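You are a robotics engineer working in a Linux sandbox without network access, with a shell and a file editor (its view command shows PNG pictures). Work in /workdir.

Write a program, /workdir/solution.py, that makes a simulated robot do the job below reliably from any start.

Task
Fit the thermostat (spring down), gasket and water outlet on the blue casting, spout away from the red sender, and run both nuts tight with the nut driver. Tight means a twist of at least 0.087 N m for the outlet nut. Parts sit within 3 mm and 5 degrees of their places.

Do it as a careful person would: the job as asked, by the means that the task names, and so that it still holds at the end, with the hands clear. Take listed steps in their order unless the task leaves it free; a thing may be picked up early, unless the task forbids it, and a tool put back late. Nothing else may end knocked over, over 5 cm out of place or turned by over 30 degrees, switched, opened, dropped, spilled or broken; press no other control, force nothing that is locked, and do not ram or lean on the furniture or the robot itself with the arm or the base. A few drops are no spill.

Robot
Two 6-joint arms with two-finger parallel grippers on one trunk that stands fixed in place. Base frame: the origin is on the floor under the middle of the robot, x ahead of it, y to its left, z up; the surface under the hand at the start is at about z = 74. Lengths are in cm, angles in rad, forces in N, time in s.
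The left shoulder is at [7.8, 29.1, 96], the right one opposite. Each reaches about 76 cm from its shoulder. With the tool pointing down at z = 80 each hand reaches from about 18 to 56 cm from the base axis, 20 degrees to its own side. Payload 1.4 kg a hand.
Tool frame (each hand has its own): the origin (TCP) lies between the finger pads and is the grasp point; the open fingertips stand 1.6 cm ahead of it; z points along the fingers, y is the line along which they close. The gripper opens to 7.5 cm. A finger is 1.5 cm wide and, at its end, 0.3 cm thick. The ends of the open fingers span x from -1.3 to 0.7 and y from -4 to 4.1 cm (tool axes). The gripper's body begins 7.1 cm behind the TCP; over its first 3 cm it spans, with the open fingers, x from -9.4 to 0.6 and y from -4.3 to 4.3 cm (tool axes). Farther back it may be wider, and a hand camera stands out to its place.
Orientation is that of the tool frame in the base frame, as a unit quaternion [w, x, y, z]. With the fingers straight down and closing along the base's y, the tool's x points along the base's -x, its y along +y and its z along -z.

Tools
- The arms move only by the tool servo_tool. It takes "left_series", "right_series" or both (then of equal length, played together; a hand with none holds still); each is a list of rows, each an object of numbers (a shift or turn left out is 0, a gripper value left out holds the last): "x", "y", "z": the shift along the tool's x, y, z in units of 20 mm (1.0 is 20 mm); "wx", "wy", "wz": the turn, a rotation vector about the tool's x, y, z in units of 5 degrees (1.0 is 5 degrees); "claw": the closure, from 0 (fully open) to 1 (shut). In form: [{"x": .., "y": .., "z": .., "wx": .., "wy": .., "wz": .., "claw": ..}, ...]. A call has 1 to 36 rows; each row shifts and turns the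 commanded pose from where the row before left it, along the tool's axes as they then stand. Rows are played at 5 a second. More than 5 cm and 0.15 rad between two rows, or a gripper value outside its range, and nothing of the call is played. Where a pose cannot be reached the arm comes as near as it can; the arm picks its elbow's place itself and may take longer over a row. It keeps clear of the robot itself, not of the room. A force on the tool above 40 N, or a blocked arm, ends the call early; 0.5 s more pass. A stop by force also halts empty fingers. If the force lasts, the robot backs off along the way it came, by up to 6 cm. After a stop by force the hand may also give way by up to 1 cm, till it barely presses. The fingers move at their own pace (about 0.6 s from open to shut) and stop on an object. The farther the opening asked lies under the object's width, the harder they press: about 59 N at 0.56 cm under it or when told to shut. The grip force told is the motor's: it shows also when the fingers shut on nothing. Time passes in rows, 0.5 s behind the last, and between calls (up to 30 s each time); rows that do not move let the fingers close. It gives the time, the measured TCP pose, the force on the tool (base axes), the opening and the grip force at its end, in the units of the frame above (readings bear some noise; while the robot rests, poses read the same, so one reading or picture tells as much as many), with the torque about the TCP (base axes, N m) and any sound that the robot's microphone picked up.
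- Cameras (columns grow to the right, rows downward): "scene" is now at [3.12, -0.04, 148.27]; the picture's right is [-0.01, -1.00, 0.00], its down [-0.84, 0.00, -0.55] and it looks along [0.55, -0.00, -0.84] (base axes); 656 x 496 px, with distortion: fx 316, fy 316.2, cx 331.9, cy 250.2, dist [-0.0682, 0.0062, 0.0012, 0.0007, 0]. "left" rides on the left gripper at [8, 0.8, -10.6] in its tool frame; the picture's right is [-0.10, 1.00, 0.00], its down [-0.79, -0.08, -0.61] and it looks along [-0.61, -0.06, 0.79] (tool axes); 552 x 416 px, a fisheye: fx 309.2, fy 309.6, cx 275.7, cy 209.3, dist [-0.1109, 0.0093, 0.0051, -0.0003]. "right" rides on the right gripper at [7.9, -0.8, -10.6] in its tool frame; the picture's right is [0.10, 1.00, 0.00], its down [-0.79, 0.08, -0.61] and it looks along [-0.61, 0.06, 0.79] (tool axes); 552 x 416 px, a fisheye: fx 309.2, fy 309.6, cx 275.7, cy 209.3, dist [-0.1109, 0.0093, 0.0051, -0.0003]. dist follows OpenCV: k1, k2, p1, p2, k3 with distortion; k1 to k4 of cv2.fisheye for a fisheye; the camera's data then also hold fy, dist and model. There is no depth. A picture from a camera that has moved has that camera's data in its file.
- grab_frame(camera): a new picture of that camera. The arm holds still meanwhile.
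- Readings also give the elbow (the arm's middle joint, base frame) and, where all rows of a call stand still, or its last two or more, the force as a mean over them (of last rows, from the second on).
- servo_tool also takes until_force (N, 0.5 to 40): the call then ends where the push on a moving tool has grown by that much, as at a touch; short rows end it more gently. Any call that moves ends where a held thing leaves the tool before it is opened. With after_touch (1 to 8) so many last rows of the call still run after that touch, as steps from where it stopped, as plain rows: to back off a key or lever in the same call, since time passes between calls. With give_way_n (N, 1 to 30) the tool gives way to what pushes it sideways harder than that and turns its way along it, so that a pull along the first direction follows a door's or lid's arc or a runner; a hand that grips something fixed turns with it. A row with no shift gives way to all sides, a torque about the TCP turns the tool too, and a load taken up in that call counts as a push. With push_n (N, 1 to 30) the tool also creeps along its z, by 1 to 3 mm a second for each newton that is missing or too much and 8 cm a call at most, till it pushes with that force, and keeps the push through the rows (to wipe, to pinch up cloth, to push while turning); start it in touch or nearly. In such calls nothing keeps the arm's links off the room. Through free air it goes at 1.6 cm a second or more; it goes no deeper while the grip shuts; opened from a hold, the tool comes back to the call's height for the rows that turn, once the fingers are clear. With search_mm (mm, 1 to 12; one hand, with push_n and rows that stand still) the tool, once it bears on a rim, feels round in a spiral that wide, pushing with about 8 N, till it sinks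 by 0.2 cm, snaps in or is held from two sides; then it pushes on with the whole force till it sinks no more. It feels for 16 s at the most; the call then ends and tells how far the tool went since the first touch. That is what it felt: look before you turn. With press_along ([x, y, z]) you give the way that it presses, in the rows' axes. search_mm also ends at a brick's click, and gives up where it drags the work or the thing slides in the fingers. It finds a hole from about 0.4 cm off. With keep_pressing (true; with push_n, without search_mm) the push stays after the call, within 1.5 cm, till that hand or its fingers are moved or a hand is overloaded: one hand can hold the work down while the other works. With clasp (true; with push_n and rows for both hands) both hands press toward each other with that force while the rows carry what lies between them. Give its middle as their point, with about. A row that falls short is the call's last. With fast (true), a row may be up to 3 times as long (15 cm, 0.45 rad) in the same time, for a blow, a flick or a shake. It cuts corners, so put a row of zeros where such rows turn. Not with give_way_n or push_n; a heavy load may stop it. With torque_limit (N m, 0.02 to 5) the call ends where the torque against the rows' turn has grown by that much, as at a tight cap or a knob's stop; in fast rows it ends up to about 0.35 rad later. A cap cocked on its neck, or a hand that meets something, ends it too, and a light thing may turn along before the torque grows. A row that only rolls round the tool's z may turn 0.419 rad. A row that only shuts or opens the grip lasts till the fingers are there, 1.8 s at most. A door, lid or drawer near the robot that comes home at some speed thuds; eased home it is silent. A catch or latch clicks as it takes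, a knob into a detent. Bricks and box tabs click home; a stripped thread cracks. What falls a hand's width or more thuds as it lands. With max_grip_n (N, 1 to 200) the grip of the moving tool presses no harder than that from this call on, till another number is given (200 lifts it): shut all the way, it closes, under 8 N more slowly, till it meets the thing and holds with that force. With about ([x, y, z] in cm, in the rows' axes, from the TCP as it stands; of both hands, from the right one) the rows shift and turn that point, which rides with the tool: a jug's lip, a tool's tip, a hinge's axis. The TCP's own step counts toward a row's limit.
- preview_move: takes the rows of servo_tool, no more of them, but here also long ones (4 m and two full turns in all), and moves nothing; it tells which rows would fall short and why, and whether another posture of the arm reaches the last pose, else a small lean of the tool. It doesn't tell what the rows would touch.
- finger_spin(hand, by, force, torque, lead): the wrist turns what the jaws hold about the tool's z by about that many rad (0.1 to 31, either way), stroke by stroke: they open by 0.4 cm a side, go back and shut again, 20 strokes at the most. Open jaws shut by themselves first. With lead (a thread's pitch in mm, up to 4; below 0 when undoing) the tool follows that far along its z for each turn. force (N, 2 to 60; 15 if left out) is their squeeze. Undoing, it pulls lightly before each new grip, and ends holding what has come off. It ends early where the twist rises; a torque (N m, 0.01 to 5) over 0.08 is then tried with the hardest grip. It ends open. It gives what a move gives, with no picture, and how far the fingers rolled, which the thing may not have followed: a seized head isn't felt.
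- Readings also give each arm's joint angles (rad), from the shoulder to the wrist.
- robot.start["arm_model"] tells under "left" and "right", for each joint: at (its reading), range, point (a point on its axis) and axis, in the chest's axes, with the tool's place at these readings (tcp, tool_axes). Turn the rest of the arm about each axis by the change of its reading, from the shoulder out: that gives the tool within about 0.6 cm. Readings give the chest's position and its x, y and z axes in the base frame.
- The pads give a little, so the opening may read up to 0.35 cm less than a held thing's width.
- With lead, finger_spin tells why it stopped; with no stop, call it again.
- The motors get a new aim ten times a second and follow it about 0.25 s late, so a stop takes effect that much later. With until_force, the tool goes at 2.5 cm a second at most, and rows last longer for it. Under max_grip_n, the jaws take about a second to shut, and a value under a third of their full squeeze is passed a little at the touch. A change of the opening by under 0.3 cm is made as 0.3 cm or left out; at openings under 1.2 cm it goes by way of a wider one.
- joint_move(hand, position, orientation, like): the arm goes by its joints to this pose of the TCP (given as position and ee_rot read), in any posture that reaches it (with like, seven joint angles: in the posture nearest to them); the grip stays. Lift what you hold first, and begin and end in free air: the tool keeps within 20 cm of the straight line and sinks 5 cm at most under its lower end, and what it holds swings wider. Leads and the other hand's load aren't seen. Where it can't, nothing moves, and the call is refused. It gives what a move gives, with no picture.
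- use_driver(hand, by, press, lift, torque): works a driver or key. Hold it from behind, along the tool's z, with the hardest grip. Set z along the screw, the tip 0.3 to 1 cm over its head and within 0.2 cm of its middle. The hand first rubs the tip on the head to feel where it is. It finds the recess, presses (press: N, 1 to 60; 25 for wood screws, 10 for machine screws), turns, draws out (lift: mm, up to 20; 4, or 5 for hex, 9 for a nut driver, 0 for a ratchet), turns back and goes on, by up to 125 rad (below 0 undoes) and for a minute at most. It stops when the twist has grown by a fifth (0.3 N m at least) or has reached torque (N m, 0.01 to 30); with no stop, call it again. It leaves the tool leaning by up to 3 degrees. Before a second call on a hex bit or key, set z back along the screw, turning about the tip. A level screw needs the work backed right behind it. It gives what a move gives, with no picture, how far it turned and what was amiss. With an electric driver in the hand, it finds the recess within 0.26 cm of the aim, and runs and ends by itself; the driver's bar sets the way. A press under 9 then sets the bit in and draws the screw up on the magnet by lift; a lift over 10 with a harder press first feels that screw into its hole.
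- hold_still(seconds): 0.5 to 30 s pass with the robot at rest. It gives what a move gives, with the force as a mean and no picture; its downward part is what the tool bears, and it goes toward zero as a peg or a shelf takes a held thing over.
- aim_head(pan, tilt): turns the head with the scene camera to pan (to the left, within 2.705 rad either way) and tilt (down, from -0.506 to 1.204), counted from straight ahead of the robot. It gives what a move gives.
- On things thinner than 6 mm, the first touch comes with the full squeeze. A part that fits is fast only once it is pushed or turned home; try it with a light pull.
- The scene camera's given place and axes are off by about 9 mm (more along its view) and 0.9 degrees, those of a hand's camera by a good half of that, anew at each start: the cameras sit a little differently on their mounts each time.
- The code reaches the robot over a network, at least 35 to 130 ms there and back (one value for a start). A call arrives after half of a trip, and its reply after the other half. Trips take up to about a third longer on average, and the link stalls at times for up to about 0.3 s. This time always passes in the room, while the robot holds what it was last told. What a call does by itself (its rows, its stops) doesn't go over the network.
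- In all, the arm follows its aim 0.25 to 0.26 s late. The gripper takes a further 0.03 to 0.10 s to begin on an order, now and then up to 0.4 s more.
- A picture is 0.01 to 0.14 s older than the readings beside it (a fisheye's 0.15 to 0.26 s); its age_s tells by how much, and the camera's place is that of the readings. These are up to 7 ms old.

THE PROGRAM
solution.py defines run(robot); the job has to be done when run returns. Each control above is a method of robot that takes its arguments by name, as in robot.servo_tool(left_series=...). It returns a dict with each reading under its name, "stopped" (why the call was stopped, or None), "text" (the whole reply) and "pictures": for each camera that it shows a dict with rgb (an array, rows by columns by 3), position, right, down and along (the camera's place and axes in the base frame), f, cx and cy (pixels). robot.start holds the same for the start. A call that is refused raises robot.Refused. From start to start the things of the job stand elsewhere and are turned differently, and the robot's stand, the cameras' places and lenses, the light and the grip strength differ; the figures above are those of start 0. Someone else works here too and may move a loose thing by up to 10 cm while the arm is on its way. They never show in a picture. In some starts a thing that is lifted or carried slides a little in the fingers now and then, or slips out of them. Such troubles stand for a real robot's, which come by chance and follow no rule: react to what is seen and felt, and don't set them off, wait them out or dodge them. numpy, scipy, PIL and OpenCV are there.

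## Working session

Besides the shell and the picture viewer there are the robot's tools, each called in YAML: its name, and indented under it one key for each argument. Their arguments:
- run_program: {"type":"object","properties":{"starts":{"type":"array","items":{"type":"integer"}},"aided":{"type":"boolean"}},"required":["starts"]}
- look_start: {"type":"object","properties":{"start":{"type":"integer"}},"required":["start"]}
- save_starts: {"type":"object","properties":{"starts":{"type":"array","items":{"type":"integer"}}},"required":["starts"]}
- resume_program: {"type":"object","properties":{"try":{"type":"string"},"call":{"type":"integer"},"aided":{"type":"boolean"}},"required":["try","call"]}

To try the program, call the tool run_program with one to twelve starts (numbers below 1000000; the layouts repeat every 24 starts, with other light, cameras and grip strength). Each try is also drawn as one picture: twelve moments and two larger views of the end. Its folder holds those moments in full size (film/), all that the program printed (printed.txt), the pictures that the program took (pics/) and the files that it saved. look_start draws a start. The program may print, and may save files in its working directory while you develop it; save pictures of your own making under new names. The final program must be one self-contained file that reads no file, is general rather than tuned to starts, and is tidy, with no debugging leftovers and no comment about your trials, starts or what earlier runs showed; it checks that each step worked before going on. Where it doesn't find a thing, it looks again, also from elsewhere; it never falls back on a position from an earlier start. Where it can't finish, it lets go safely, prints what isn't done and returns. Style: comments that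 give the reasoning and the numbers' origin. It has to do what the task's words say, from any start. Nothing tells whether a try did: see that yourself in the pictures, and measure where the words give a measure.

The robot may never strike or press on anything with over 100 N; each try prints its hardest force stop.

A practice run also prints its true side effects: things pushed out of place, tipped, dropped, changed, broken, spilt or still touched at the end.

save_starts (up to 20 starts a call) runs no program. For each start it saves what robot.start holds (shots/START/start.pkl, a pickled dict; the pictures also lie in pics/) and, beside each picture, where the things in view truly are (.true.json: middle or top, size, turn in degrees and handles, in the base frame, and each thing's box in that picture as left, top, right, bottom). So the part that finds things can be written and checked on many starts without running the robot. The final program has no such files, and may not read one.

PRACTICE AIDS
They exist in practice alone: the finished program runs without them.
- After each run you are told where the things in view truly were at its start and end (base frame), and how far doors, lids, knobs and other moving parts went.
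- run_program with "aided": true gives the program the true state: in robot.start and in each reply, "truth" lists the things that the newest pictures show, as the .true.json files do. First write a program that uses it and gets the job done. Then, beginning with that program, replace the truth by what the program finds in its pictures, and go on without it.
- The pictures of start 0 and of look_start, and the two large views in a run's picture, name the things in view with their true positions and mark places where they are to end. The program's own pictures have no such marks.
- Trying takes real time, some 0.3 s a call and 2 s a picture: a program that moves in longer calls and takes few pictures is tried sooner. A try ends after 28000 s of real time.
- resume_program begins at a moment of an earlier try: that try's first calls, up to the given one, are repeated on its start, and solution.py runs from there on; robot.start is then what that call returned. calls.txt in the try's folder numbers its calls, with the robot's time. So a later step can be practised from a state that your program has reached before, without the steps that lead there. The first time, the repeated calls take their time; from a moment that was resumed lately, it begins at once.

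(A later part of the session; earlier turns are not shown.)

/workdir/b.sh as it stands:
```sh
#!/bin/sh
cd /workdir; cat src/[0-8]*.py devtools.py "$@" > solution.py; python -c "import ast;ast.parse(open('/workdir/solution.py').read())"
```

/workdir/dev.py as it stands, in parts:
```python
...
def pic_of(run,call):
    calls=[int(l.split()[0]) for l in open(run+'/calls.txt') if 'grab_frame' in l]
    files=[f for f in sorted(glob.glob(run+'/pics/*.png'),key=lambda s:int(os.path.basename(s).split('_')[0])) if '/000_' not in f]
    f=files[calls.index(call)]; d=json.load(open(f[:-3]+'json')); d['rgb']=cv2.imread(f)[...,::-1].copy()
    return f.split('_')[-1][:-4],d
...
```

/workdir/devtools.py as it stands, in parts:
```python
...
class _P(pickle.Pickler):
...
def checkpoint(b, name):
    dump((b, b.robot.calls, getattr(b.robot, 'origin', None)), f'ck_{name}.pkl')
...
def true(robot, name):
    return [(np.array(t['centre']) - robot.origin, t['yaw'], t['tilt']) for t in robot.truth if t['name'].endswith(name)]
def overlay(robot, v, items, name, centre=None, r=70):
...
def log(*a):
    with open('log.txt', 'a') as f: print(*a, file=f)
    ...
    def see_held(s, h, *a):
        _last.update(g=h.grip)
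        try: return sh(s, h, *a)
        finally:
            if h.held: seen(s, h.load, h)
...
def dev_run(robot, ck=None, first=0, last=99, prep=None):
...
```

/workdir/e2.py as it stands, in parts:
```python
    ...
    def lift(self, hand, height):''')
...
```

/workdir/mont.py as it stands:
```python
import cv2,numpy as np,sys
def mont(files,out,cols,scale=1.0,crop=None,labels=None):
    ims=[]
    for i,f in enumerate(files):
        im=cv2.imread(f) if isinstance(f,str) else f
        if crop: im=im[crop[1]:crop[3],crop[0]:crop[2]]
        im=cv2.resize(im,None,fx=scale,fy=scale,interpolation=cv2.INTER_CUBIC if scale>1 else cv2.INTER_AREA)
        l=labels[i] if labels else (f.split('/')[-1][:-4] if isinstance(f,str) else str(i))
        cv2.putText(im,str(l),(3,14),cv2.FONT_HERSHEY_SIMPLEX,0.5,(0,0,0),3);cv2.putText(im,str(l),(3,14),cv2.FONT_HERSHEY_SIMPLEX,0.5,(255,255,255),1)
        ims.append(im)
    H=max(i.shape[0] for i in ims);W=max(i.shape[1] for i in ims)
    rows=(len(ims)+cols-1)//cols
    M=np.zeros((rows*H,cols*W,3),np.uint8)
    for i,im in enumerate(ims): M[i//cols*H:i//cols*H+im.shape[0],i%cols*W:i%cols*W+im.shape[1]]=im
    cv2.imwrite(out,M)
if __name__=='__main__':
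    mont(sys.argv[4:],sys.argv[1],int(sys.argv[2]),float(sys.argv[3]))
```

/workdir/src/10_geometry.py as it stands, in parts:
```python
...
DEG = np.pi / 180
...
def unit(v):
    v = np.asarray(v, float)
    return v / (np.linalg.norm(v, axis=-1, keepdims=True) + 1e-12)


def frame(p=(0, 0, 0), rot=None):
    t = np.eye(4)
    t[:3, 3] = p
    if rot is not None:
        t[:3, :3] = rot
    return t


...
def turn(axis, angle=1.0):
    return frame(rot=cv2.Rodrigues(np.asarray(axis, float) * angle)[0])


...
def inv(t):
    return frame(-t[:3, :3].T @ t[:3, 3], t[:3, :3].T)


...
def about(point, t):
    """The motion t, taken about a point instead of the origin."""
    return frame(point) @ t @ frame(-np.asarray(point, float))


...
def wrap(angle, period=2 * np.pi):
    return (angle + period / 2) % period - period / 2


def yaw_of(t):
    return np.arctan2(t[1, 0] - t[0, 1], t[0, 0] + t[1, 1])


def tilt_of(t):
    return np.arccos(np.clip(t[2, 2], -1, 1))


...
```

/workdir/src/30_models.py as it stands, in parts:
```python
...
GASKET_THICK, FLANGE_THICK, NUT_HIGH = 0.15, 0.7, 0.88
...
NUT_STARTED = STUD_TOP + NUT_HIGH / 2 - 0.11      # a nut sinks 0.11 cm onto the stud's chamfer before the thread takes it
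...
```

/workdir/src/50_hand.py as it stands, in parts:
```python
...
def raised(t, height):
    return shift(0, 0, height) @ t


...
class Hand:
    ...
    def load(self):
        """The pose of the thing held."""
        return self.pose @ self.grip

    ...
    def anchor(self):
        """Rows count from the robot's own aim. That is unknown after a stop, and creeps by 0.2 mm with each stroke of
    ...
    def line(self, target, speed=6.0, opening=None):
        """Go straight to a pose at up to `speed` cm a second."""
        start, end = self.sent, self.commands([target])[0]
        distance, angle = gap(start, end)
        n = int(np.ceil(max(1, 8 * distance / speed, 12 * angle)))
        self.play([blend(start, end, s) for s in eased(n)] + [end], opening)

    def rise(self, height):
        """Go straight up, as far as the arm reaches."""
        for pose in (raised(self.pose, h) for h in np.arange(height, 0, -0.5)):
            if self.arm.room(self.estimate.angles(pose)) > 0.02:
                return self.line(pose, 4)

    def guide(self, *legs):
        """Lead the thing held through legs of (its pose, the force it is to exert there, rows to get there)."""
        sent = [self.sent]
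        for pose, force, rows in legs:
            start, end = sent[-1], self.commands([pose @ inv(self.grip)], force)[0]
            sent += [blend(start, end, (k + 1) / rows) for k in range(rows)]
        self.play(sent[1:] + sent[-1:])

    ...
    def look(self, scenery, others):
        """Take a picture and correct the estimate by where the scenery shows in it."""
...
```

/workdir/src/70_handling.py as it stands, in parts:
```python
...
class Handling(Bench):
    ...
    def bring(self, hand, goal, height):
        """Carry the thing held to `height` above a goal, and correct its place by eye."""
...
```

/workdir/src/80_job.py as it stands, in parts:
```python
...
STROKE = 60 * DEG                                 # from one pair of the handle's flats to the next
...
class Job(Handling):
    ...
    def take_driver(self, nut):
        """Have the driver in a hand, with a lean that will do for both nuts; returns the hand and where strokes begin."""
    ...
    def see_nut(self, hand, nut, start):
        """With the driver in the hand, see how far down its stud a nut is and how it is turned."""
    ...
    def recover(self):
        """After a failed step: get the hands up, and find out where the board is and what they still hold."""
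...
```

```bash
cd /workdir && grep -n "def make_driver" -A22 src/30_models.py; grep -n "^NUT\|^STUD\|^HOLDER" src/30_models.py
cat > x.py <<'EOF'
def mouth(job, hand):
    c = true(job.robot, 'driver')[0]
    return c[0] - 4.9 * hand.load[:3, 2], c[1]
def run(robot):
    job = dev_run(robot, '/workdir/runs/033_start24/ck_5.pkl', first=5, last=5)
    nut = job.nuts[0]
    hand, start = job.take_driver(nut)
    checkpoint(job, 'held'); log('held at call', job.robot.calls)
    for heading in (0, 0, 60):
        behind = (yaw_of(start) - yaw_of(nut.pose)) % STROKE
        top = frame(nut.pose[:3, 3] + NUT_HIGH / 2 * Z) @ turn(Z, yaw_of(start) - behind)
        if heading: break
        ahead = unit((top @ inv(hand.grip))[:3, 2] * [1, 1, 0]); B = np.array([ahead, np.cross(Z, ahead), Z])
        def pose(along, up, tilt): return frame(along * ahead + up * Z) @ about(top[:3, 3], turn(np.cross(ahead, Z), tilt)) @ top
        t = 15 * DEG
        job.bring(hand, pose(-.4, 0, t), 0.8)
        for leg in ((pose(-.4, 0, t), 0 * Z, 5), (pose(-.4, 0, t), -2 * Z, 3), (pose(0, 0, t), -2 * Z, 4), (pose(.4, 0, t), -2 * Z, 4),
                   (pose(0, -0.4, 0.6 * t), -2 * Z, 8), (pose(0, -0.55, .3 * t), -2 * Z, 4), (pose(0, -0.7, 0), -2 * Z, 4), (pose(0, -1.0, 0), -Z, 3)):
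            hand.guide(leg); k = hand.load
            v = job.look(hand); m, y = mouth(job, hand)
            log('kin', B @ (k - top)[:3, 3], 'seen', B @ (hand.load - top)[:3, 3], 'true', B @ (m - top[:3, 3]), 'tilt %.1f' % (tilt_of(hand.load) / DEG), y, 'F', B @ hand.force)
            overlay(job.robot, v, [], 'stage', top[:3, 3], 50)
        job.lift(hand, 2.5)
EOF
./b.sh x.py
```

```text
101:def make_driver(paint):
102-    """The origin is in the mouth of the socket. The socket's flats and the handle's best grip face along y."""
103-    s = Shape(0.12).solid(lathe([(0.77, 0), (0.77, 0.77)]), ANY, True)      # up to its dark groove
104-    s.solid(lathe([(0.77, 0.85), (0.77, 1.86)]), ANY, True).solid(lathe([(0.76, 1.86), (0.43, 2.25)]), ANY)
105-    s.solid(lathe([(0.43, 2.0), (0.43, 4.1)], 12), ANY)
106-    return s.solid(lathe([(0.87, 3.98), (1.64, 4.74), (1.64, 9.23), (1.22, 9.83)], 6, np.pi / 6), paint)
107-
108-
109-# A finger is a wedge with a flat front at x = 0.72: its thickness and its rear edge along the tool's z.
110-FINGER_Z = np.array([1.6, 0.6, -0.4, -1.4, -2.4, -3.4, -4.4, -5.4, -6.2])
111-FINGER_THICK = np.array([0.28, 0.4, 0.56, 0.75, 1.16, 1.57, 1.99, 2.4, 2.49])
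112-FINGER_BACK = np.array([-0.75, -1.43, -2.23, -2.86, -3.5, -4.17, -4.88, -6.1, -8.0])
113-
114-
115-def make_fingers(opening):
116-    """Both fingers in the tool's frame. Only the edges that the hand's own camera sees well are noted."""
117-    s = Shape(0.1)
118-    for side in (-1, 1):
119-        outer = np.c_[np.full(9, 0.72), side * (opening / 2 + FINGER_THICK), FINGER_Z]
120-        inner = np.c_[np.full(9, 0.72), np.full(9, side * (opening / 2 + 0.08)), FINGER_Z]
121-        rear = np.c_[FINGER_BACK, inner[:, 1], FINGER_Z]
122-        for part in (slice(0, 4), slice(3, 9)):
123-            s.solid(np.vstack([outer[part], inner[part], rear[part], rear[part] + side * 0.2 * Y]))
9:STUD_Y, STUD_TOP = 4.6, 1.55
11:HOLDER = np.array([-3.5, -29.0, -2.5])
13:NUT_STARTED = STUD_TOP + NUT_HIGH / 2 - 0.11      # a nut sinks 0.11 cm onto the stud's chamfer before the thread takes it
14:NUT_TIGHT = GASKET_THICK + FLANGE_THICK + NUT_HIGH / 2
```

resume_program:
  try: "033_start24"
  call: 155
  aided: true

```text
start 24: the program ran to its end; ended at 411 s after 60 calls; force stops 0; side effects: th driver is still touched; picture: runs/034_start24/film.png
truly, at the start (base frame, cm): brass wax thermostat middle [42.0, 14.5, 75.8], turned -161.0 degrees; outlet gasket middle [61.0, 34.0, 76.4], turned -90.0 degrees; water outlet middle [61.4, -8.0, 79.2], turned -90.0 degrees; outlet nut middle [42.5, -4.1, 74.4], turned -63.0 degrees; outlet nut middle [46.8, -15.0, 75.9], turned 66.0 degrees; water jacket casting middle [53.7, 13.0, 79.0], turned -90.0 degrees; thermostat parts board middle [59.5, 12.0, 76.2], turned -90.0 degrees; stubby nut driver middle [51.0, -17.0, 80.4], turned -90.0 degrees
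truly, at the end (base frame, cm): outlet gasket middle [54.4, 12.1, 81.1], turned -90.0 degrees; water outlet middle [55.8, 12.1, 84.9], turned -90.0 degrees; outlet nut middle [54.5, 7.4, 82.9], turned -60.0 degrees; stubby nut driver middle [55.4, 16.7, 90.0], turned -67.0 degrees; water jacket casting middle [53.6, 13.0, 79.0], turned -90.0 degrees; thermostat parts board middle [59.5, 12.0, 76.2], turned -90.0 degrees; thermostat leaflet middle [86.0, 12.0, 87.3], turned -90.0 degrees
DONE
```

```bash
cd /workdir; cut -c1-170 runs/034_start24/log.txt; python mont.py v/m.png 8 0.38 runs/034_start24/o_*stage.png
```

```text
real 1 cpu 2 {}
[155]  plan nut driver left pen 0.0 lean 60 q [-44.  63. -27. -92.  -8.  -9.] -> [-26.  29.  14. -90.  42.  25.] goal
[157]   look jump left [ 0.32  0.26 -0.21] 0.90
[157]  spot nut driver [ -3.54 -29.03  -5.49] y5 t0.2  true [ -3.5 -29.   -0.6] y0 t0
[157]  plan nut driver left pen 0.0 lean 60 q [-45.  62. -26. -94.  -5.  -8.] -> [-26.  29.  13. -90.  42.  25.] goal
[166]  lifted [ -3.31 -29.09  -1.02] y4 t0.6 F [ 0.5  1.1 -3.9]
[167]   held [ -3.4  -29.06  -1.12] y3 t0.9 m 0.92 0.92 dg [0.04 0.09 0.09] F [ 0.5  1.1 -3.9]  true [ -3.4 -29.1   3.7] y-2 t1
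[167]  pick nut driver True 2.72
held at call 167
[169]   held [-0.54  4.6   5.17] y28 t14.9 m 0.83 0.85 dg [-0.05 -0.01 -0.01] F [-1.9  0.2  2. ]  true [-1.6  5.3  9.8] y22 t15
[171]   held [-0.2   4.77  3.33] y29 t15.4 m 0.85 0.85 dg [ 0.01 -0.04  0.  ] F [-0.1 -0.2  2.2]  true [-1.3  5.5  8. ] y24 t15
kin [-0.4   0.01  0.3 ] seen [-0.37  0.12  0.26] true [-0.44  0.16  0.25] tilt 15.0 -66.0 F [-0.68  0.18  1.1 ]
kin [-0.62 -0.05 -0.07] seen [-0.55 -0.08 -0.06] true [-0.59 -0.06 -0.06] tilt 14.7 -66.0 F [ 0.22 -0.57  2.7 ]
kin [-0.27 -0.03 -0.02] seen [-0.22 -0.01 -0.04] true [-0.27  0.   -0.06] tilt 14.9 -66.0 F [-5.15 -0.72  1.9 ]
kin [ 0.03 -0.08 -0.15] seen [ 0.07 -0.06 -0.17] true [-0.07  0.   -0.16] tilt 14.5 -66.0 F [-8.37 -2.74  3.8 ]
kin [ 0.05 -0.08 -0.32] seen [ 0.08 -0.05 -0.36] true [ 0.01 -0.05 -0.45] tilt 9.5 -65.0 F [-2.41 -1.42 -0.6 ]
kin [ 0.   -0.03 -0.4 ] seen [ 0.06 -0.05 -0.41] true [-0.02 -0.05 -0.5 ] tilt 5.0 -66.0 F [-3.18 -0.72  0.2 ]
kin [-0.01 -0.06 -0.49] seen [ 0.04 -0.07 -0.51] true [-0.05 -0.07 -0.52] tilt 0.4 -65.0 F [-4.6  -0.86 -0.1 ]
kin [ 0.03 -0.04 -0.73] seen [ 0.05 -0.07 -0.74] true [-0.06 -0.06 -0.82] tilt 0.3 -65.0 F [-1.2   0.45  2.5 ]
[191]  lifted [1.21 4.37 4.15] y26 t2.0 F [-0.1  0.5 -3.3]
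[193]   held [-0.22  4.74  3.39] y28 t15.0 m 0.86 0.85 dg [ 0.01  0.01 -0.  ] F [ 3.4 -0.9 -1.1]  true [-1.5  5.4  8. ] y24 t15
[195]   held [-0.21  4.95  3.31] y28 t14.9 m 0.82 0.82 dg [ 0.03  0.03 -0.  ] F [-0.1 -0.7  2.3]  true [-1.4  5.6  8.1] y24 t15
kin [-0.43  0.17  0.31] seen [-0.39  0.18  0.32] true [-0.45  0.17  0.25] tilt 15.0 -65.0 F [-0.83 -1.17  2.6 ]
kin [-0.58  0.08  0.01] seen [-0.55  0.09 -0.04] true [-0.69  0.15 -0.06] tilt 14.7 -65.0 F [-1.32 -1.11  0.  ]
kin [-0.27 -0.04 -0.06] seen [-0.24  0.06 -0.04] true [-0.33  0.11 -0.06] tilt 14.8 -66.0 F [-4.75 -2.17  1.9 ]
kin [ 0.08 -0.06 -0.14] seen [ 0.09 -0.04 -0.2 ] true [-0.07  0.03 -0.26] tilt 14.6 -66.0 F [-5.9  -0.98  1.9 ]
kin [ 0.05 -0.02 -0.28] seen [ 0.02 -0.01 -0.32] true [-0.04  0.04 -0.35] tilt 9.6 -65.0 F [-0.32  1.55 -2.9 ]
kin [ 0.03  0.03 -0.41] seen [ 0.05 -0.03 -0.39] true [-0.04  0.03 -0.4 ] tilt 5.4 -65.0 F [-2.24 -0.72  0.7 ]
kin [-0.02 -0.02 -0.5 ] seen [ 0.01 -0.04 -0.5 ] true [-0.11  0.02 -0.52] tilt 0.4 -65.0 F [ 0.84  0.14 -0.7 ]
kin [-0.04  0.09 -0.67] seen [-0.   -0.01 -0.7 ] true [-0.11  0.02 -0.72] tilt 0.4 -65.0 F [-1.61 -0.81  0.1 ]
[215]  lifted [1.18 4.66 4.22] y26 t2.1 F [ 2.7 -2.1 -2.8]
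```

View /workdir/v/m.png

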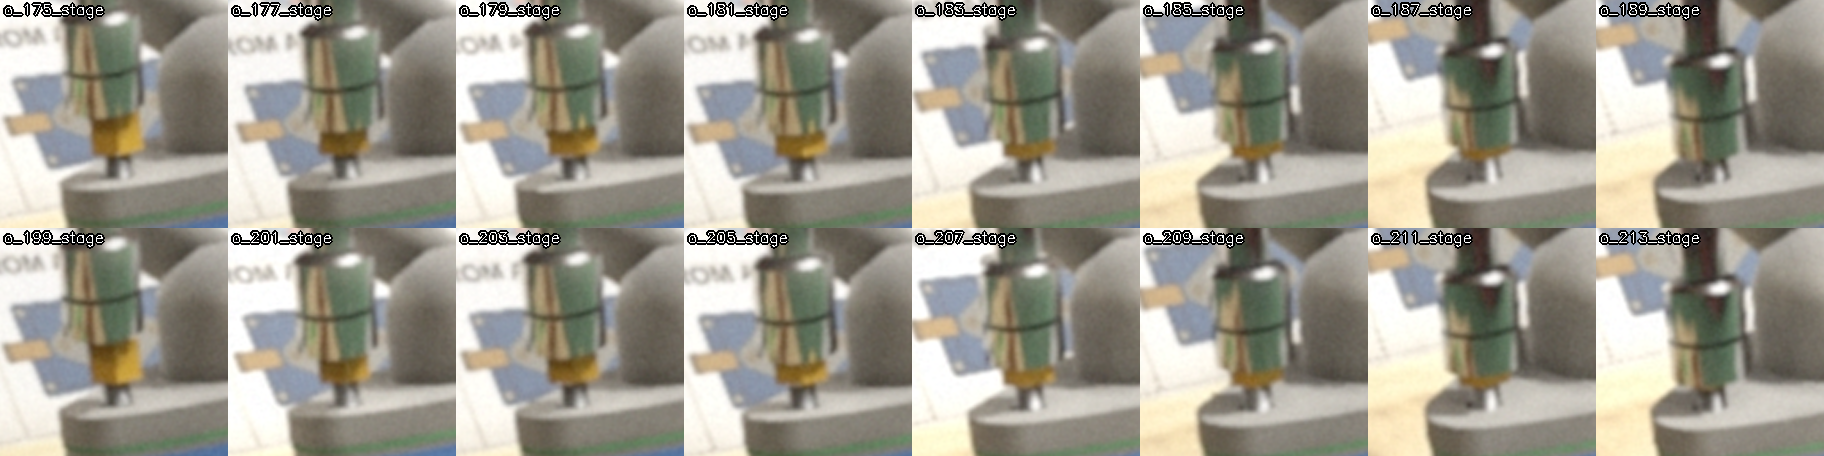

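```bash
cd /workdir && cat > hk.py <<'EOF'
def hook_trials(job, hand, nut, start, variants, n, seed=0):
    rng = np.random.default_rng(seed); res = {}
    for i in range(n):
        lat, alo, spin = rng.uniform(-.2, .2), rng.uniform(-.15, .15), rng.uniform(-14, 14)
        for name in variants:
            ty = min(true(job.robot, 'outlet nut') or [None], key=lambda k: 0 if k is None else np.linalg.norm(k[0] - nut.pose[:3, 3]))
            if ty is not None and np.linalg.norm(ty[0] - nut.pose[:3, 3]) < 1: ny = (ty[1] + 90) * DEG * (1 if ty[2] < 90 else -1) if False else (ty[1] + 90) * DEG
            dy = wrap((true(job.robot, 'driver')[0][1] + 90) * DEG - yaw_of(hand.load), STROKE)
            behind = 10 * DEG + (yaw_of(start) - (ny - dy) - spin * DEG - 10 * DEG) % STROKE
            top = frame(nut.pose[:3, 3] + NUT_HIGH / 2 * Z) @ turn(Z, yaw_of(start) - behind)
            ahead = unit((top @ inv(hand.grip))[:3, 2] * [1, 1, 0]); aside = np.cross(Z, ahead); B = np.array([ahead, aside, Z])
            def pose(along, up, tilt, side=0, yaw=0):
                return frame((along + alo) * ahead + (side + lat) * aside + up * Z) @ about(top[:3, 3], turn(Z, yaw * DEG) @ turn(-aside, tilt * DEG)) @ top
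            legs = VARIANTS[name](pose)
            try:
                hand.line(raised(legs[0][0], 1.2) @ inv(hand.grip), 5); job.see_held(hand); hand.line(raised(legs[0][0], .8) @ inv(hand.grip), 5)
                hand.guide(*legs)
                k = B @ (hand.load - top)[:3, 3]; ok = k[2] < -.45 and np.hypot(*k[:2]) < .45
                res.setdefault(name, []).append(ok)
                log(i, name, 'lat %.2f alo %.2f spin %.0f' % (lat, alo, spin), ok, k, 'F', B @ hand.force, 'lean %.0f' % (np.arccos(-hand.grip[2, 2]) / DEG), 'ny %.0f' % (ny / DEG))
                if ok: job.lift(hand, 2.0)
                else: hand.rise(1.5)
                hand.anchor()
            except Failed as e:
                log('trouble', e); job.recover()
                if not hand.held: return res
    print({k: '%d/%d' % (sum(v), len(v)) for k, v in res.items()})
def wave(k, n): return np.sin(2 * np.pi * k / n)
def vA(p): return [(p(-.4, 0, 15), 0 * Z, 5), (p(-.4, 0, 15), -2 * Z, 3), (p(.4, 0, 15), -2 * Z, 8), (p(0, -.4, 9), -2 * Z, 8), (p(0, -.7, 0), -2 * Z, 8), (p(0, -1, 0), -Z, 3)]
def vB(p, t=15, F=3, amp=.35, yaw=0):
    L = [(p(-.3, 0, t), 0 * Z, 4), (p(-.3, 0, t), -F * Z, 3)]
    L += [(p(np.interp(k, [0, 12, 28], [-.2, 0, .4]), 0, t, np.interp(k, [0, 12, 28], [amp, amp, .15]) * wave(k, 8)), -F * Z, 1) for k in range(1, 29)]
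    L += [(p(np.interp(k, [0, 24], [.4, .1]), np.interp(k, [0, 24], [0, -.3]), np.interp(k, [0, 24], [t, .6 * t]), .12 * wave(k, 6), yaw * wave(k, 24)), -2 * Z, 1) for k in range(1, 25)]
    return L + [(p(0, -.7, 0), -2 * Z, 8), (p(0, -1, 0), -Z, 3)]
VARIANTS = dict(A=vA, B=vB, C=lambda p: vB(p, yaw=12), D=lambda p: vB(p, t=20, yaw=12))
EOF
cat > x.py <<'EOF'
def run(robot):
    job = dev_run(robot, '/workdir/runs/034_start24/ck_held.pkl', first=5, last=5)
    nut = job.nuts[0]
    hand, start = job.take_driver(nut); job.look(hand); job.see_nut(hand, nut, start); nut.pose[2, 3] = NUT_STARTED
    hook_trials(job, hand, nut, start, 'ABCD', 10)
EOF
./b.sh hk.py x.py
```

```text
(no output)
```

resume_program:
  try: "034_start24"
  call: 12
  aided: true

```text
start 24: the program crashed; ended at 33 s after 3 calls; force stops 0; side effects: none; picture: runs/035_start24/film.png
truly, at the start (base frame, cm): brass wax thermostat middle [42.0, 14.5, 75.8], turned -161.0 degrees; outlet gasket middle [61.0, 34.0, 76.4], turned -90.0 degrees; water outlet middle [61.4, -8.0, 79.2], turned -90.0 degrees; outlet nut middle [42.5, -4.1, 74.4], turned -63.0 degrees; outlet nut middle [46.8, -15.0, 75.9], turned 66.0 degrees; water jacket casting middle [53.7, 13.0, 79.0], turned -90.0 degrees; thermostat parts board middle [59.5, 12.0, 76.2], turned -90.0 degrees; stubby nut driver middle [51.0, -17.0, 80.4], turned -90.0 degrees
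truly, at the end (base frame, cm): brass wax thermostat middle [42.0, 14.5, 75.8], turned -161.0 degrees; outlet gasket middle [61.0, 34.0, 76.4], turned -90.0 degrees; water outlet middle [61.4, -8.0, 79.2], turned -90.0 degrees; outlet nut middle [42.5, -4.1, 74.4], turned -63.0 degrees; outlet nut middle [46.8, -15.0, 75.9], turned 66.0 degrees; water jacket casting middle [53.7, 13.0, 79.0], turned -90.0 degrees; stubby nut driver middle [51.0, -17.0, 80.4], turned -90.0 degrees; thermostat parts board middle [59.5, 12.0, 76.2], turned -90.0 degrees
DONE
Traceback (most recent call last):
  File "solution.py", line 2089, in run
    hand, start = job.take_driver(nut); job.look(hand); job.see_nut(hand, nut, start); nut.pose[2, 3] = NUT_STARTED
                                                        ~~~~~~~~~~~^^^^^^^^^^^^^^^^^^
  File "solution.py", line 1974, in g
    t0 = time.process_time(); r = f(self, *a, **k); _last['cpu_' + name] = _last.get('cpu_' + name, 0) + time.process_time() - t0
                                  ~^^^^^^^^^^^^^^^
  File "solution.py", line 1769, in see_nut
    raise Failed('a nut can\'t be made out on its stud')
<run_path>.Failed: a nut can't be made out on its stud
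```

resume_program:
  try: "034_start24"
  call: 167
  aided: true

```text
start 24: the program ran to its end; ended at 1232 s after 298 calls; force stops 0; side effects: th driver is still touched; picture: runs/036_start24/film.png
truly, at the start (base frame, cm): brass wax thermostat middle [42.0, 14.5, 75.8], turned -161.0 degrees; outlet gasket middle [61.0, 34.0, 76.4], turned -90.0 degrees; water outlet middle [61.4, -8.0, 79.2], turned -90.0 degrees; outlet nut middle [42.5, -4.1, 74.4], turned -63.0 degrees; outlet nut middle [46.8, -15.0, 75.9], turned 66.0 degrees; water jacket casting middle [53.7, 13.0, 79.0], turned -90.0 degrees; thermostat parts board middle [59.5, 12.0, 76.2], turned -90.0 degrees; stubby nut driver middle [51.0, -17.0, 80.4], turned -90.0 degrees
truly, at the end (base frame, cm): outlet gasket middle [54.5, 12.0, 81.1], turned -90.0 degrees; water outlet middle [55.9, 12.1, 84.9], turned -90.0 degrees; outlet nut middle [54.6, 7.4, 82.9], turned -60.0 degrees; outlet nut middle [54.6, 16.6, 82.9], turned 40.0 degrees; stubby nut driver middle [55.4, 16.4, 89.3], turned -21.0 degrees; water jacket casting middle [53.7, 13.0, 79.0], turned -90.0 degrees; thermostat parts board middle [59.5, 12.0, 76.2], turned -90.0 degrees; thermostat leaflet middle [86.0, 12.0, 87.3], turned -90.0 degrees
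DONE
{'A': '4/10', 'B': '5/10', 'C': '8/10', 'D': '8/10'}
```

```bash
cd /workdir; grep "^[0-9]* [A-Z] \|trouble" runs/036_start24/log.txt | cut -c1-130
```

```text
0 A lat 0.05 alo -0.07 spin -13 False [ 0.2  -0.04 -0.16] F [-9.27 -1.57  7.5 ] lean 60 ny 149
0 B lat 0.05 alo -0.07 spin -13 True [ 0.09 -0.04 -0.69] F [-0.88 -0.17  2.  ] lean 61 ny 149
0 C lat 0.05 alo -0.07 spin -13 True [ 0.06 -0.02 -0.77] F [-3.41 -0.52  1.  ] lean 61 ny 152
0 D lat 0.05 alo -0.07 spin -13 True [ 0.06 -0.04 -0.72] F [-3.9  2.7  0.4] lean 61 ny 140
1 A lat -0.19 alo 0.09 spin 12 False [ 0.42 -0.23 -0.26] F [-7.23 -0.83 10.3 ] lean 61 ny 139
1 B lat -0.19 alo 0.09 spin 12 False [ 0.38 -0.11 -0.24] F [-4.91 -0.77  9.6 ] lean 62 ny 125
1 C lat -0.19 alo 0.09 spin 12 True [ 0.3  -0.07 -0.75] F [-2.51 -0.26  0.  ] lean 62 ny 126
1 D lat -0.19 alo 0.09 spin 12 True [ 0.3  -0.06 -0.77] F [0.14 0.28 1.3 ] lean 62 ny 122
2 A lat 0.04 alo 0.07 spin 1 True [ 0.28 -0.02 -0.77] F [ 0.12 -0.16  1.7 ] lean 63 ny 139
2 B lat 0.04 alo 0.07 spin 1 True [ 0.21  0.08 -0.79] F [-2.87 -2.5   0.3 ] lean 63 ny 133
2 C lat 0.04 alo 0.07 spin 1 True [ 0.23  0.04 -0.69] F [ 0.46 -0.27  3.3 ] lean 63 ny 140
2 D lat 0.04 alo 0.07 spin 1 True [ 0.14  0.09 -0.75] F [-0.83 -1.74  1.5 ] lean 63 ny 134
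3 A lat 0.17 alo 0.09 spin -14 True [ 0.21  0.05 -0.8 ] F [-3.46  2.85  1.4 ] lean 64 ny 142
3 B lat 0.17 alo 0.09 spin -14 False [ 0.33  0.11 -0.24] F [-6.59  0.31 10.1 ] lean 64 ny 135
3 C lat 0.17 alo 0.09 spin -14 False [ 0.53 -0.   -0.26] F [-9.31  0.73  8.1 ] lean 64 ny 126
3 D lat 0.17 alo 0.09 spin -14 True [ 0.42 -0.12 -0.5 ] F [-2.9   2.53  0.4 ] lean 64 ny 134
4 A lat 0.14 alo -0.14 spin 6 False [ 0.49  0.35 -0.14] F [-1.67 -0.76  5.3 ] lean 65 ny 126
4 B lat 0.14 alo -0.14 spin 6 False [ 0.32 -0.04 -0.42] F [-2.87  1.54  0.8 ] lean 65 ny 122
4 C lat 0.14 alo -0.14 spin 6 True [ 0.28 -0.09 -0.48] F [0.43 0.12 2.  ] lean 65 ny 122
4 D lat 0.14 alo -0.14 spin 6 True [ 0.23  0.14 -0.46] F [ 1.7  -0.29  1.4 ] lean 65 ny 128
5 A lat -0.13 alo 0.11 spin 1 True [ 0.27 -0.12 -0.71] F [-1.72  1.81  1.6 ] lean 65 ny 129
5 B lat -0.13 alo 0.11 spin 1 True [ 0.32  0.   -0.75] F [-0.47 -1.11  2.3 ] lean 65 ny 135
5 C lat -0.13 alo 0.11 spin 1 True [ 0.35 -0.03 -0.79] F [-5.14  4.04  3.2 ] lean 65 ny 128
5 D lat -0.13 alo 0.11 spin 1 True [ 0.35 -0.08 -0.63] F [-0.12  0.29  2.1 ] lean 65 ny 137
6 A lat -0.08 alo -0.02 spin -13 False [ 0.42  0.04 -0.2 ] F [-5.77  0.41 10.1 ] lean 65 ny 127
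6 B lat -0.08 alo -0.02 spin -13 True [ 0.34 -0.06 -0.51] F [-3.65  2.58  0.9 ] lean 66 ny 139
6 C lat -0.08 alo -0.02 spin -13 False [ 0.4   0.04 -0.24] F [-5.82  1.01  7.4 ] lean 66 ny 139
6 D lat -0.08 alo -0.02 spin -13 False [ 0.36 -0.02 -0.4 ] F [ 1.64 -1.15  2.3 ] lean 65 ny 129
7 A lat -0.15 alo 0.05 spin 4 False [ 0.66 -0.2  -0.12] F [-1.86 -0.52  5.  ] lean 66 ny 119
7 B lat -0.15 alo 0.05 spin 4 False [ 0.43  0.05 -0.28] F [-4.76  0.64  8.2 ] lean 65 ny 119
7 C lat -0.15 alo 0.05 spin 4 True [ 0.31 -0.11 -0.61] F [-0.02 -0.3   3.2 ] lean 66 ny 117
7 D lat -0.15 alo 0.05 spin 4 True [ 0.35 -0.01 -0.72] F [-1.23  0.11  2.4 ] lean 66 ny 107
8 A lat 0.05 alo -0.03 spin 14 False [ 0.4  -0.08 -0.24] F [-2.59  1.53  6.4 ] lean 66 ny 122
8 B lat 0.05 alo -0.03 spin 14 False [ 0.38  0.01 -0.24] F [-6.59  1.99  6.4 ] lean 66 ny 109
8 C lat 0.05 alo -0.03 spin 14 True [ 0.33 -0.05 -0.53] F [-2.7   2.44  1.5 ] lean 66 ny 109
8 D lat 0.05 alo -0.03 spin 14 False [ 0.33 -0.09 -0.44] F [ 0.78 -0.26  2.2 ] lean 66 ny 110
9 A lat 0.19 alo 0.06 spin 4 True [ 0.36  0.03 -0.6 ] F [-3.91  2.    0.1 ] lean 66 ny 123
9 B lat 0.19 alo 0.06 spin 4 True [ 0.3   0.02 -0.7 ] F [ 1.46 -0.35  3.  ] lean 66 ny 125
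9 C lat 0.19 alo 0.06 spin 4 True [ 0.32  0.03 -0.63] F [ 0.49 -1.12  2.  ] lean 66 ny 127
9 D lat 0.19 alo 0.06 spin 4 True [ 0.33  0.01 -0.66] F [-1.   -0.41  1.1 ] lean 66 ny 128
```

```bash
cd /workdir && for s in 53; do echo "=== $s"; sed -n '/== 5/,$p' runs/033_start$s/log.txt | grep -v '^  File\|^    \|Traceback' | cut -c1-170 | head -50; done
```

```text
=== 53
== 5 tightening the left nut call 175 t=350 real 654
[175]  plan nut driver left pen 0.0 lean 55 q [-52.  60. -25. -92.  -8.  -5.] -> [-34.  22.  18. -82.  41.  39.] goal
[177]   look jump left [-0.07  0.11 -0.31] 0.78
[177]  spot nut driver [ -3.57 -29.09  -5.5 ] y8 t0.6  true [ -3.5 -29.   -0.6] y0 t0
[177]  plan nut driver left pen 0.0 lean 55 q [-53.  60. -26. -92.   0.   1.] -> [-34.  22.  18. -82.  41.  39.] goal
[194]  lifted [ -3.13 -29.43  -0.9 ] y0 t0.7 F [ 5.1 -7.7 -0.8]
[195]   look jump left [-0.24  0.   -0.33] 0.86
[195]   held [ -3.18 -29.38  -0.92] y0 t0.9 m 0.55 0.91 dg [ 0.19 -0.01  0.3 ] F [ 5.1 -7.7 -0.8]  true [ -3.2 -29.4   4. ] y0 t1
[195]  pick nut driver True 2.69
[197]   held [-0.23  4.86  5.37] y21 t14.6 m 0.83 0.86 dg [-0.    0.03  0.  ] F [-0.4 -0.3  1. ]  true [-1.2  5.6 10.1] y20 t15
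[199]   held [-0.1   4.81  3.36] y21 t15.2 m 0.86 0.86 dg [-0.03 -0.03 -0.  ] F [-0.1 -0.3  2. ]  true [-1.1  5.6  8.1] y18 t15
[203]   look jump left [0.15 0.11 0.23] 0.71
[203]   held [0.44 4.5  2.33] y20 t0.4 m 0.84 0.85 dg [-0.17  0.2   0.03] F [-1.5  2.2  6.5]  true [0.4 4.5 7.2] y18 t1
[205]  lifted [1.6  4.18 4.88] y18 t1.3 F [-0.3 -0.3 -3.8]
[205]  hook_in False
[207]  see_nut [0.   4.6  1.87] y24 t0.0  true [0.  4.5 1.9] y-158 t0
[209]   held [-0.3   4.56  3.11] y25 t10.4 m 0.87 0.87 dg [-0.02 -0.01 -0.16] F [-3.8  0.8 -0.2]  true [-1.   5.1  7.9] y22 t11
[213]   held [0.03 4.61 1.56] y24 t0.7 m 0.83 0.85 dg [ 0.01 -0.03 -0.03] F [-5.1  1.5  1. ]  true [0.  4.6 6.4] y22 t1
[213]  hook_in True
[300]  drive 74 [0.1  0.07 0.11 0.07 0.08 0.08 0.03 0.05 0.05 0.07 0.29 0.61] open 2.68 2.74 2.82
[304]  lifted [1.42 4.18 3.9 ] y39 t1.8 F [-0.4  0.3 -4.4]
[305]   held [1.52 4.24 3.87] y40 t2.0 m 0.43 0.45 0.45 dg [ 0.13 -0.03 -0.02] F [-0.4  0.3 -4.4]  true [2.1 4.  7.4] y-22 t16
[306] STOPPED stopped in row 6 (left hand): the held thing left the tool; the commanded pose is now the measured one
[306] TEXT stopped in row 6 (left hand): the held thing left the tool; the commanded pose is now the measured one
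  FAIL the left arm was stopped: stopped in row 6 (left hand): the held thing left the tool; the commanded pose is now the measured one
[309]  FIND nut driver
[311]  spot nut driver [ 3.03  4.89 -3.82] y-68 t94.3  true [ 7.2  7.2 -3. ] y-176 t105
  FAIL the nut driver can't be reached as it lies
[313]  FIND nut driver
[315]  spot nut driver [ 3.23  5.38 -3.67] y-73 t97.3  true [ 7.2  7.2 -3. ] y-176 t105
  FAIL the nut driver can't be reached as it lies
[317]  FIND nut driver
[319]  spot nut driver [ 3.24  5.33 -3.66] y-73 t97.6  true [ 7.2  7.2 -3. ] y-176 t105
  FAIL the nut driver can't be reached as it lies
[321]  FIND nut driver
[323]  spot nut driver [ 2.59  4.44 -3.86] y-65 t90.3  true [ 7.2  7.2 -3. ] y-176 t105
  FAIL the nut driver can't be reached as it lies
[325]  FIND nut driver
[327]  spot nut driver [ 2.42  5.1  -3.86] y-71 t90.2  true [ 7.2  7.2 -3. ] y-176 t105
  FAIL the nut driver can't be reached as it lies
[329]  FIND nut driver
[331]  spot nut driver [ 2.55  4.39 -3.86] y-64 t89.9  true [ 7.2  7.2 -3. ] y-176 t105
  FAIL the nut driver can't be reached as it lies
<run_path>.Failed: the nut driver can't be reached as it lies

real 1492 cpu 114 {'cpu_costs': 13, 'cpu_travel': 2, 'cpu_look': 50, 'cpu_spot': 20, 'cpu_plan': 6, 'cpu_lift': 0, 'cpu_pick': 14, 'cpu_rub': 1, 'cpu_find': 14, 'cpu_hook
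```

View /workdir/runs/033_start53/film.png

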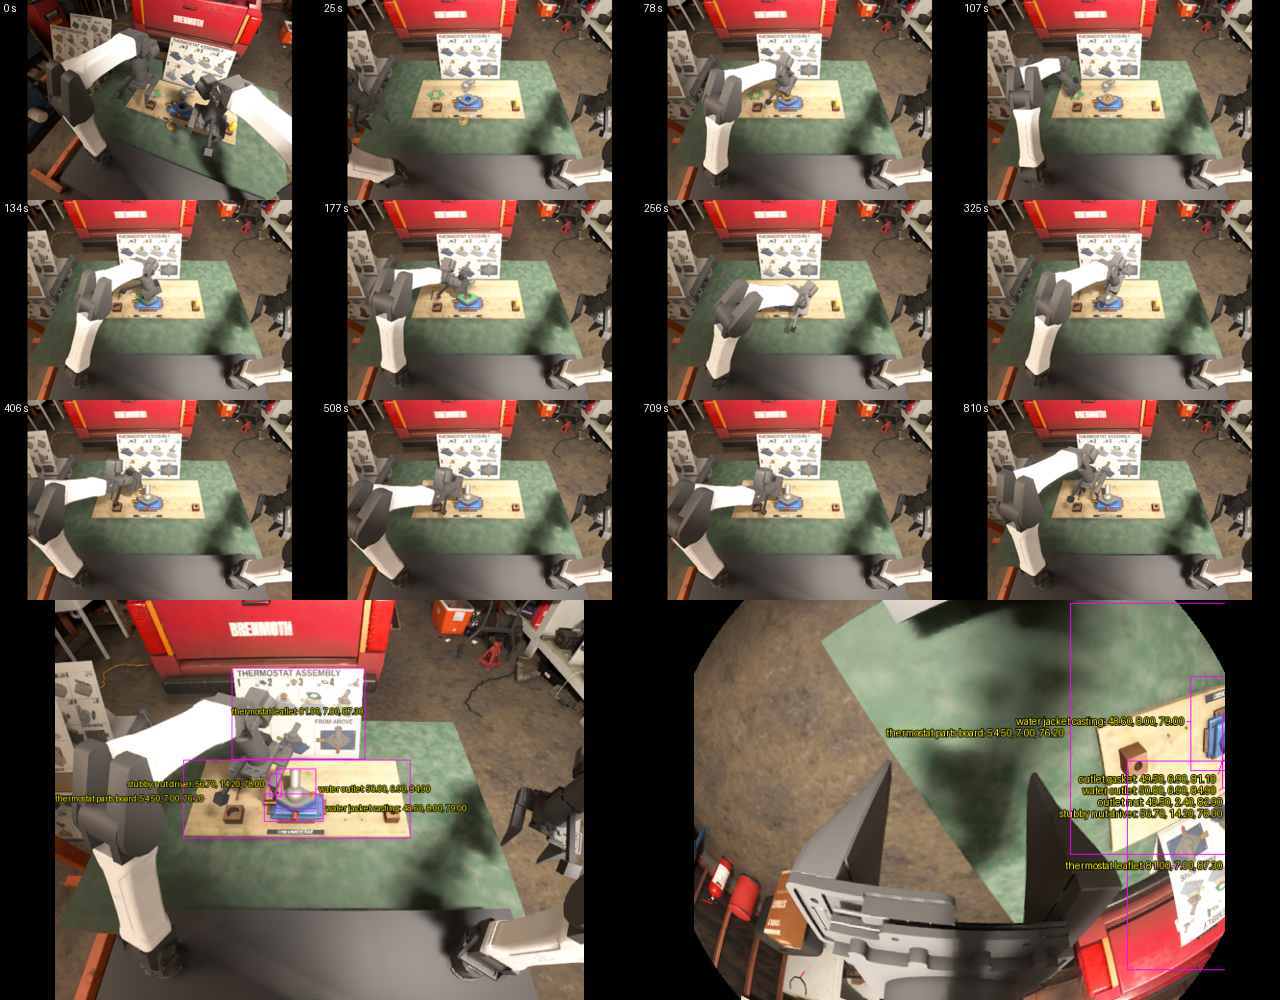

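```bash
cd /workdir && python - <<'EOF'
from dev import *
r='runs/033_start53'
ims=[pic_of(r,c)[1]['rgb'][::-1,::-1,::-1].copy() for c in (302,305,311)]
mont(ims,'v/m.png',3,1.2)
EOF
sed -n 299,310p runs/033_start53/calls.txt | cut -c1-200; grep -h "STOPPED\|slid" runs/033_*/log.txt | cut -c1-60
```

```text
299 757.1 s joint_move
300 763.8 s servo_tool
301 764.6 s joint_move
302 764.7 s grab_frame
303 769.5 s servo_tool
304 771.1 s servo_tool
305 771.2 s grab_frame
306 774.3 s servo_tool
307 775.1 s joint_move
308 775.9 s joint_move
309 776.7 s joint_move
310 779.3 s servo_tool
[75] STOPPED stopped in row 21 (left hand): the held thing l
  FAIL the nut has slid in the fingers
[161] STOPPED stopped in row 3 (right hand): the held thing 
[368] STOPPED stopped in row 5 (left hand): the held thing l
[62] STOPPED stopped in row 7 (left hand): the held thing le
[306] STOPPED stopped in row 6 (left hand): the held thing l
[59] STOPPED stopped in row 4 (left hand): the held thing le
[76] STOPPED stopped in row 12 (left hand): the held thing l
[206] STOPPED stopped in row 1 (right hand): the held thing 
[218] STOPPED stopped in row 4 (right hand): the held thing 
```

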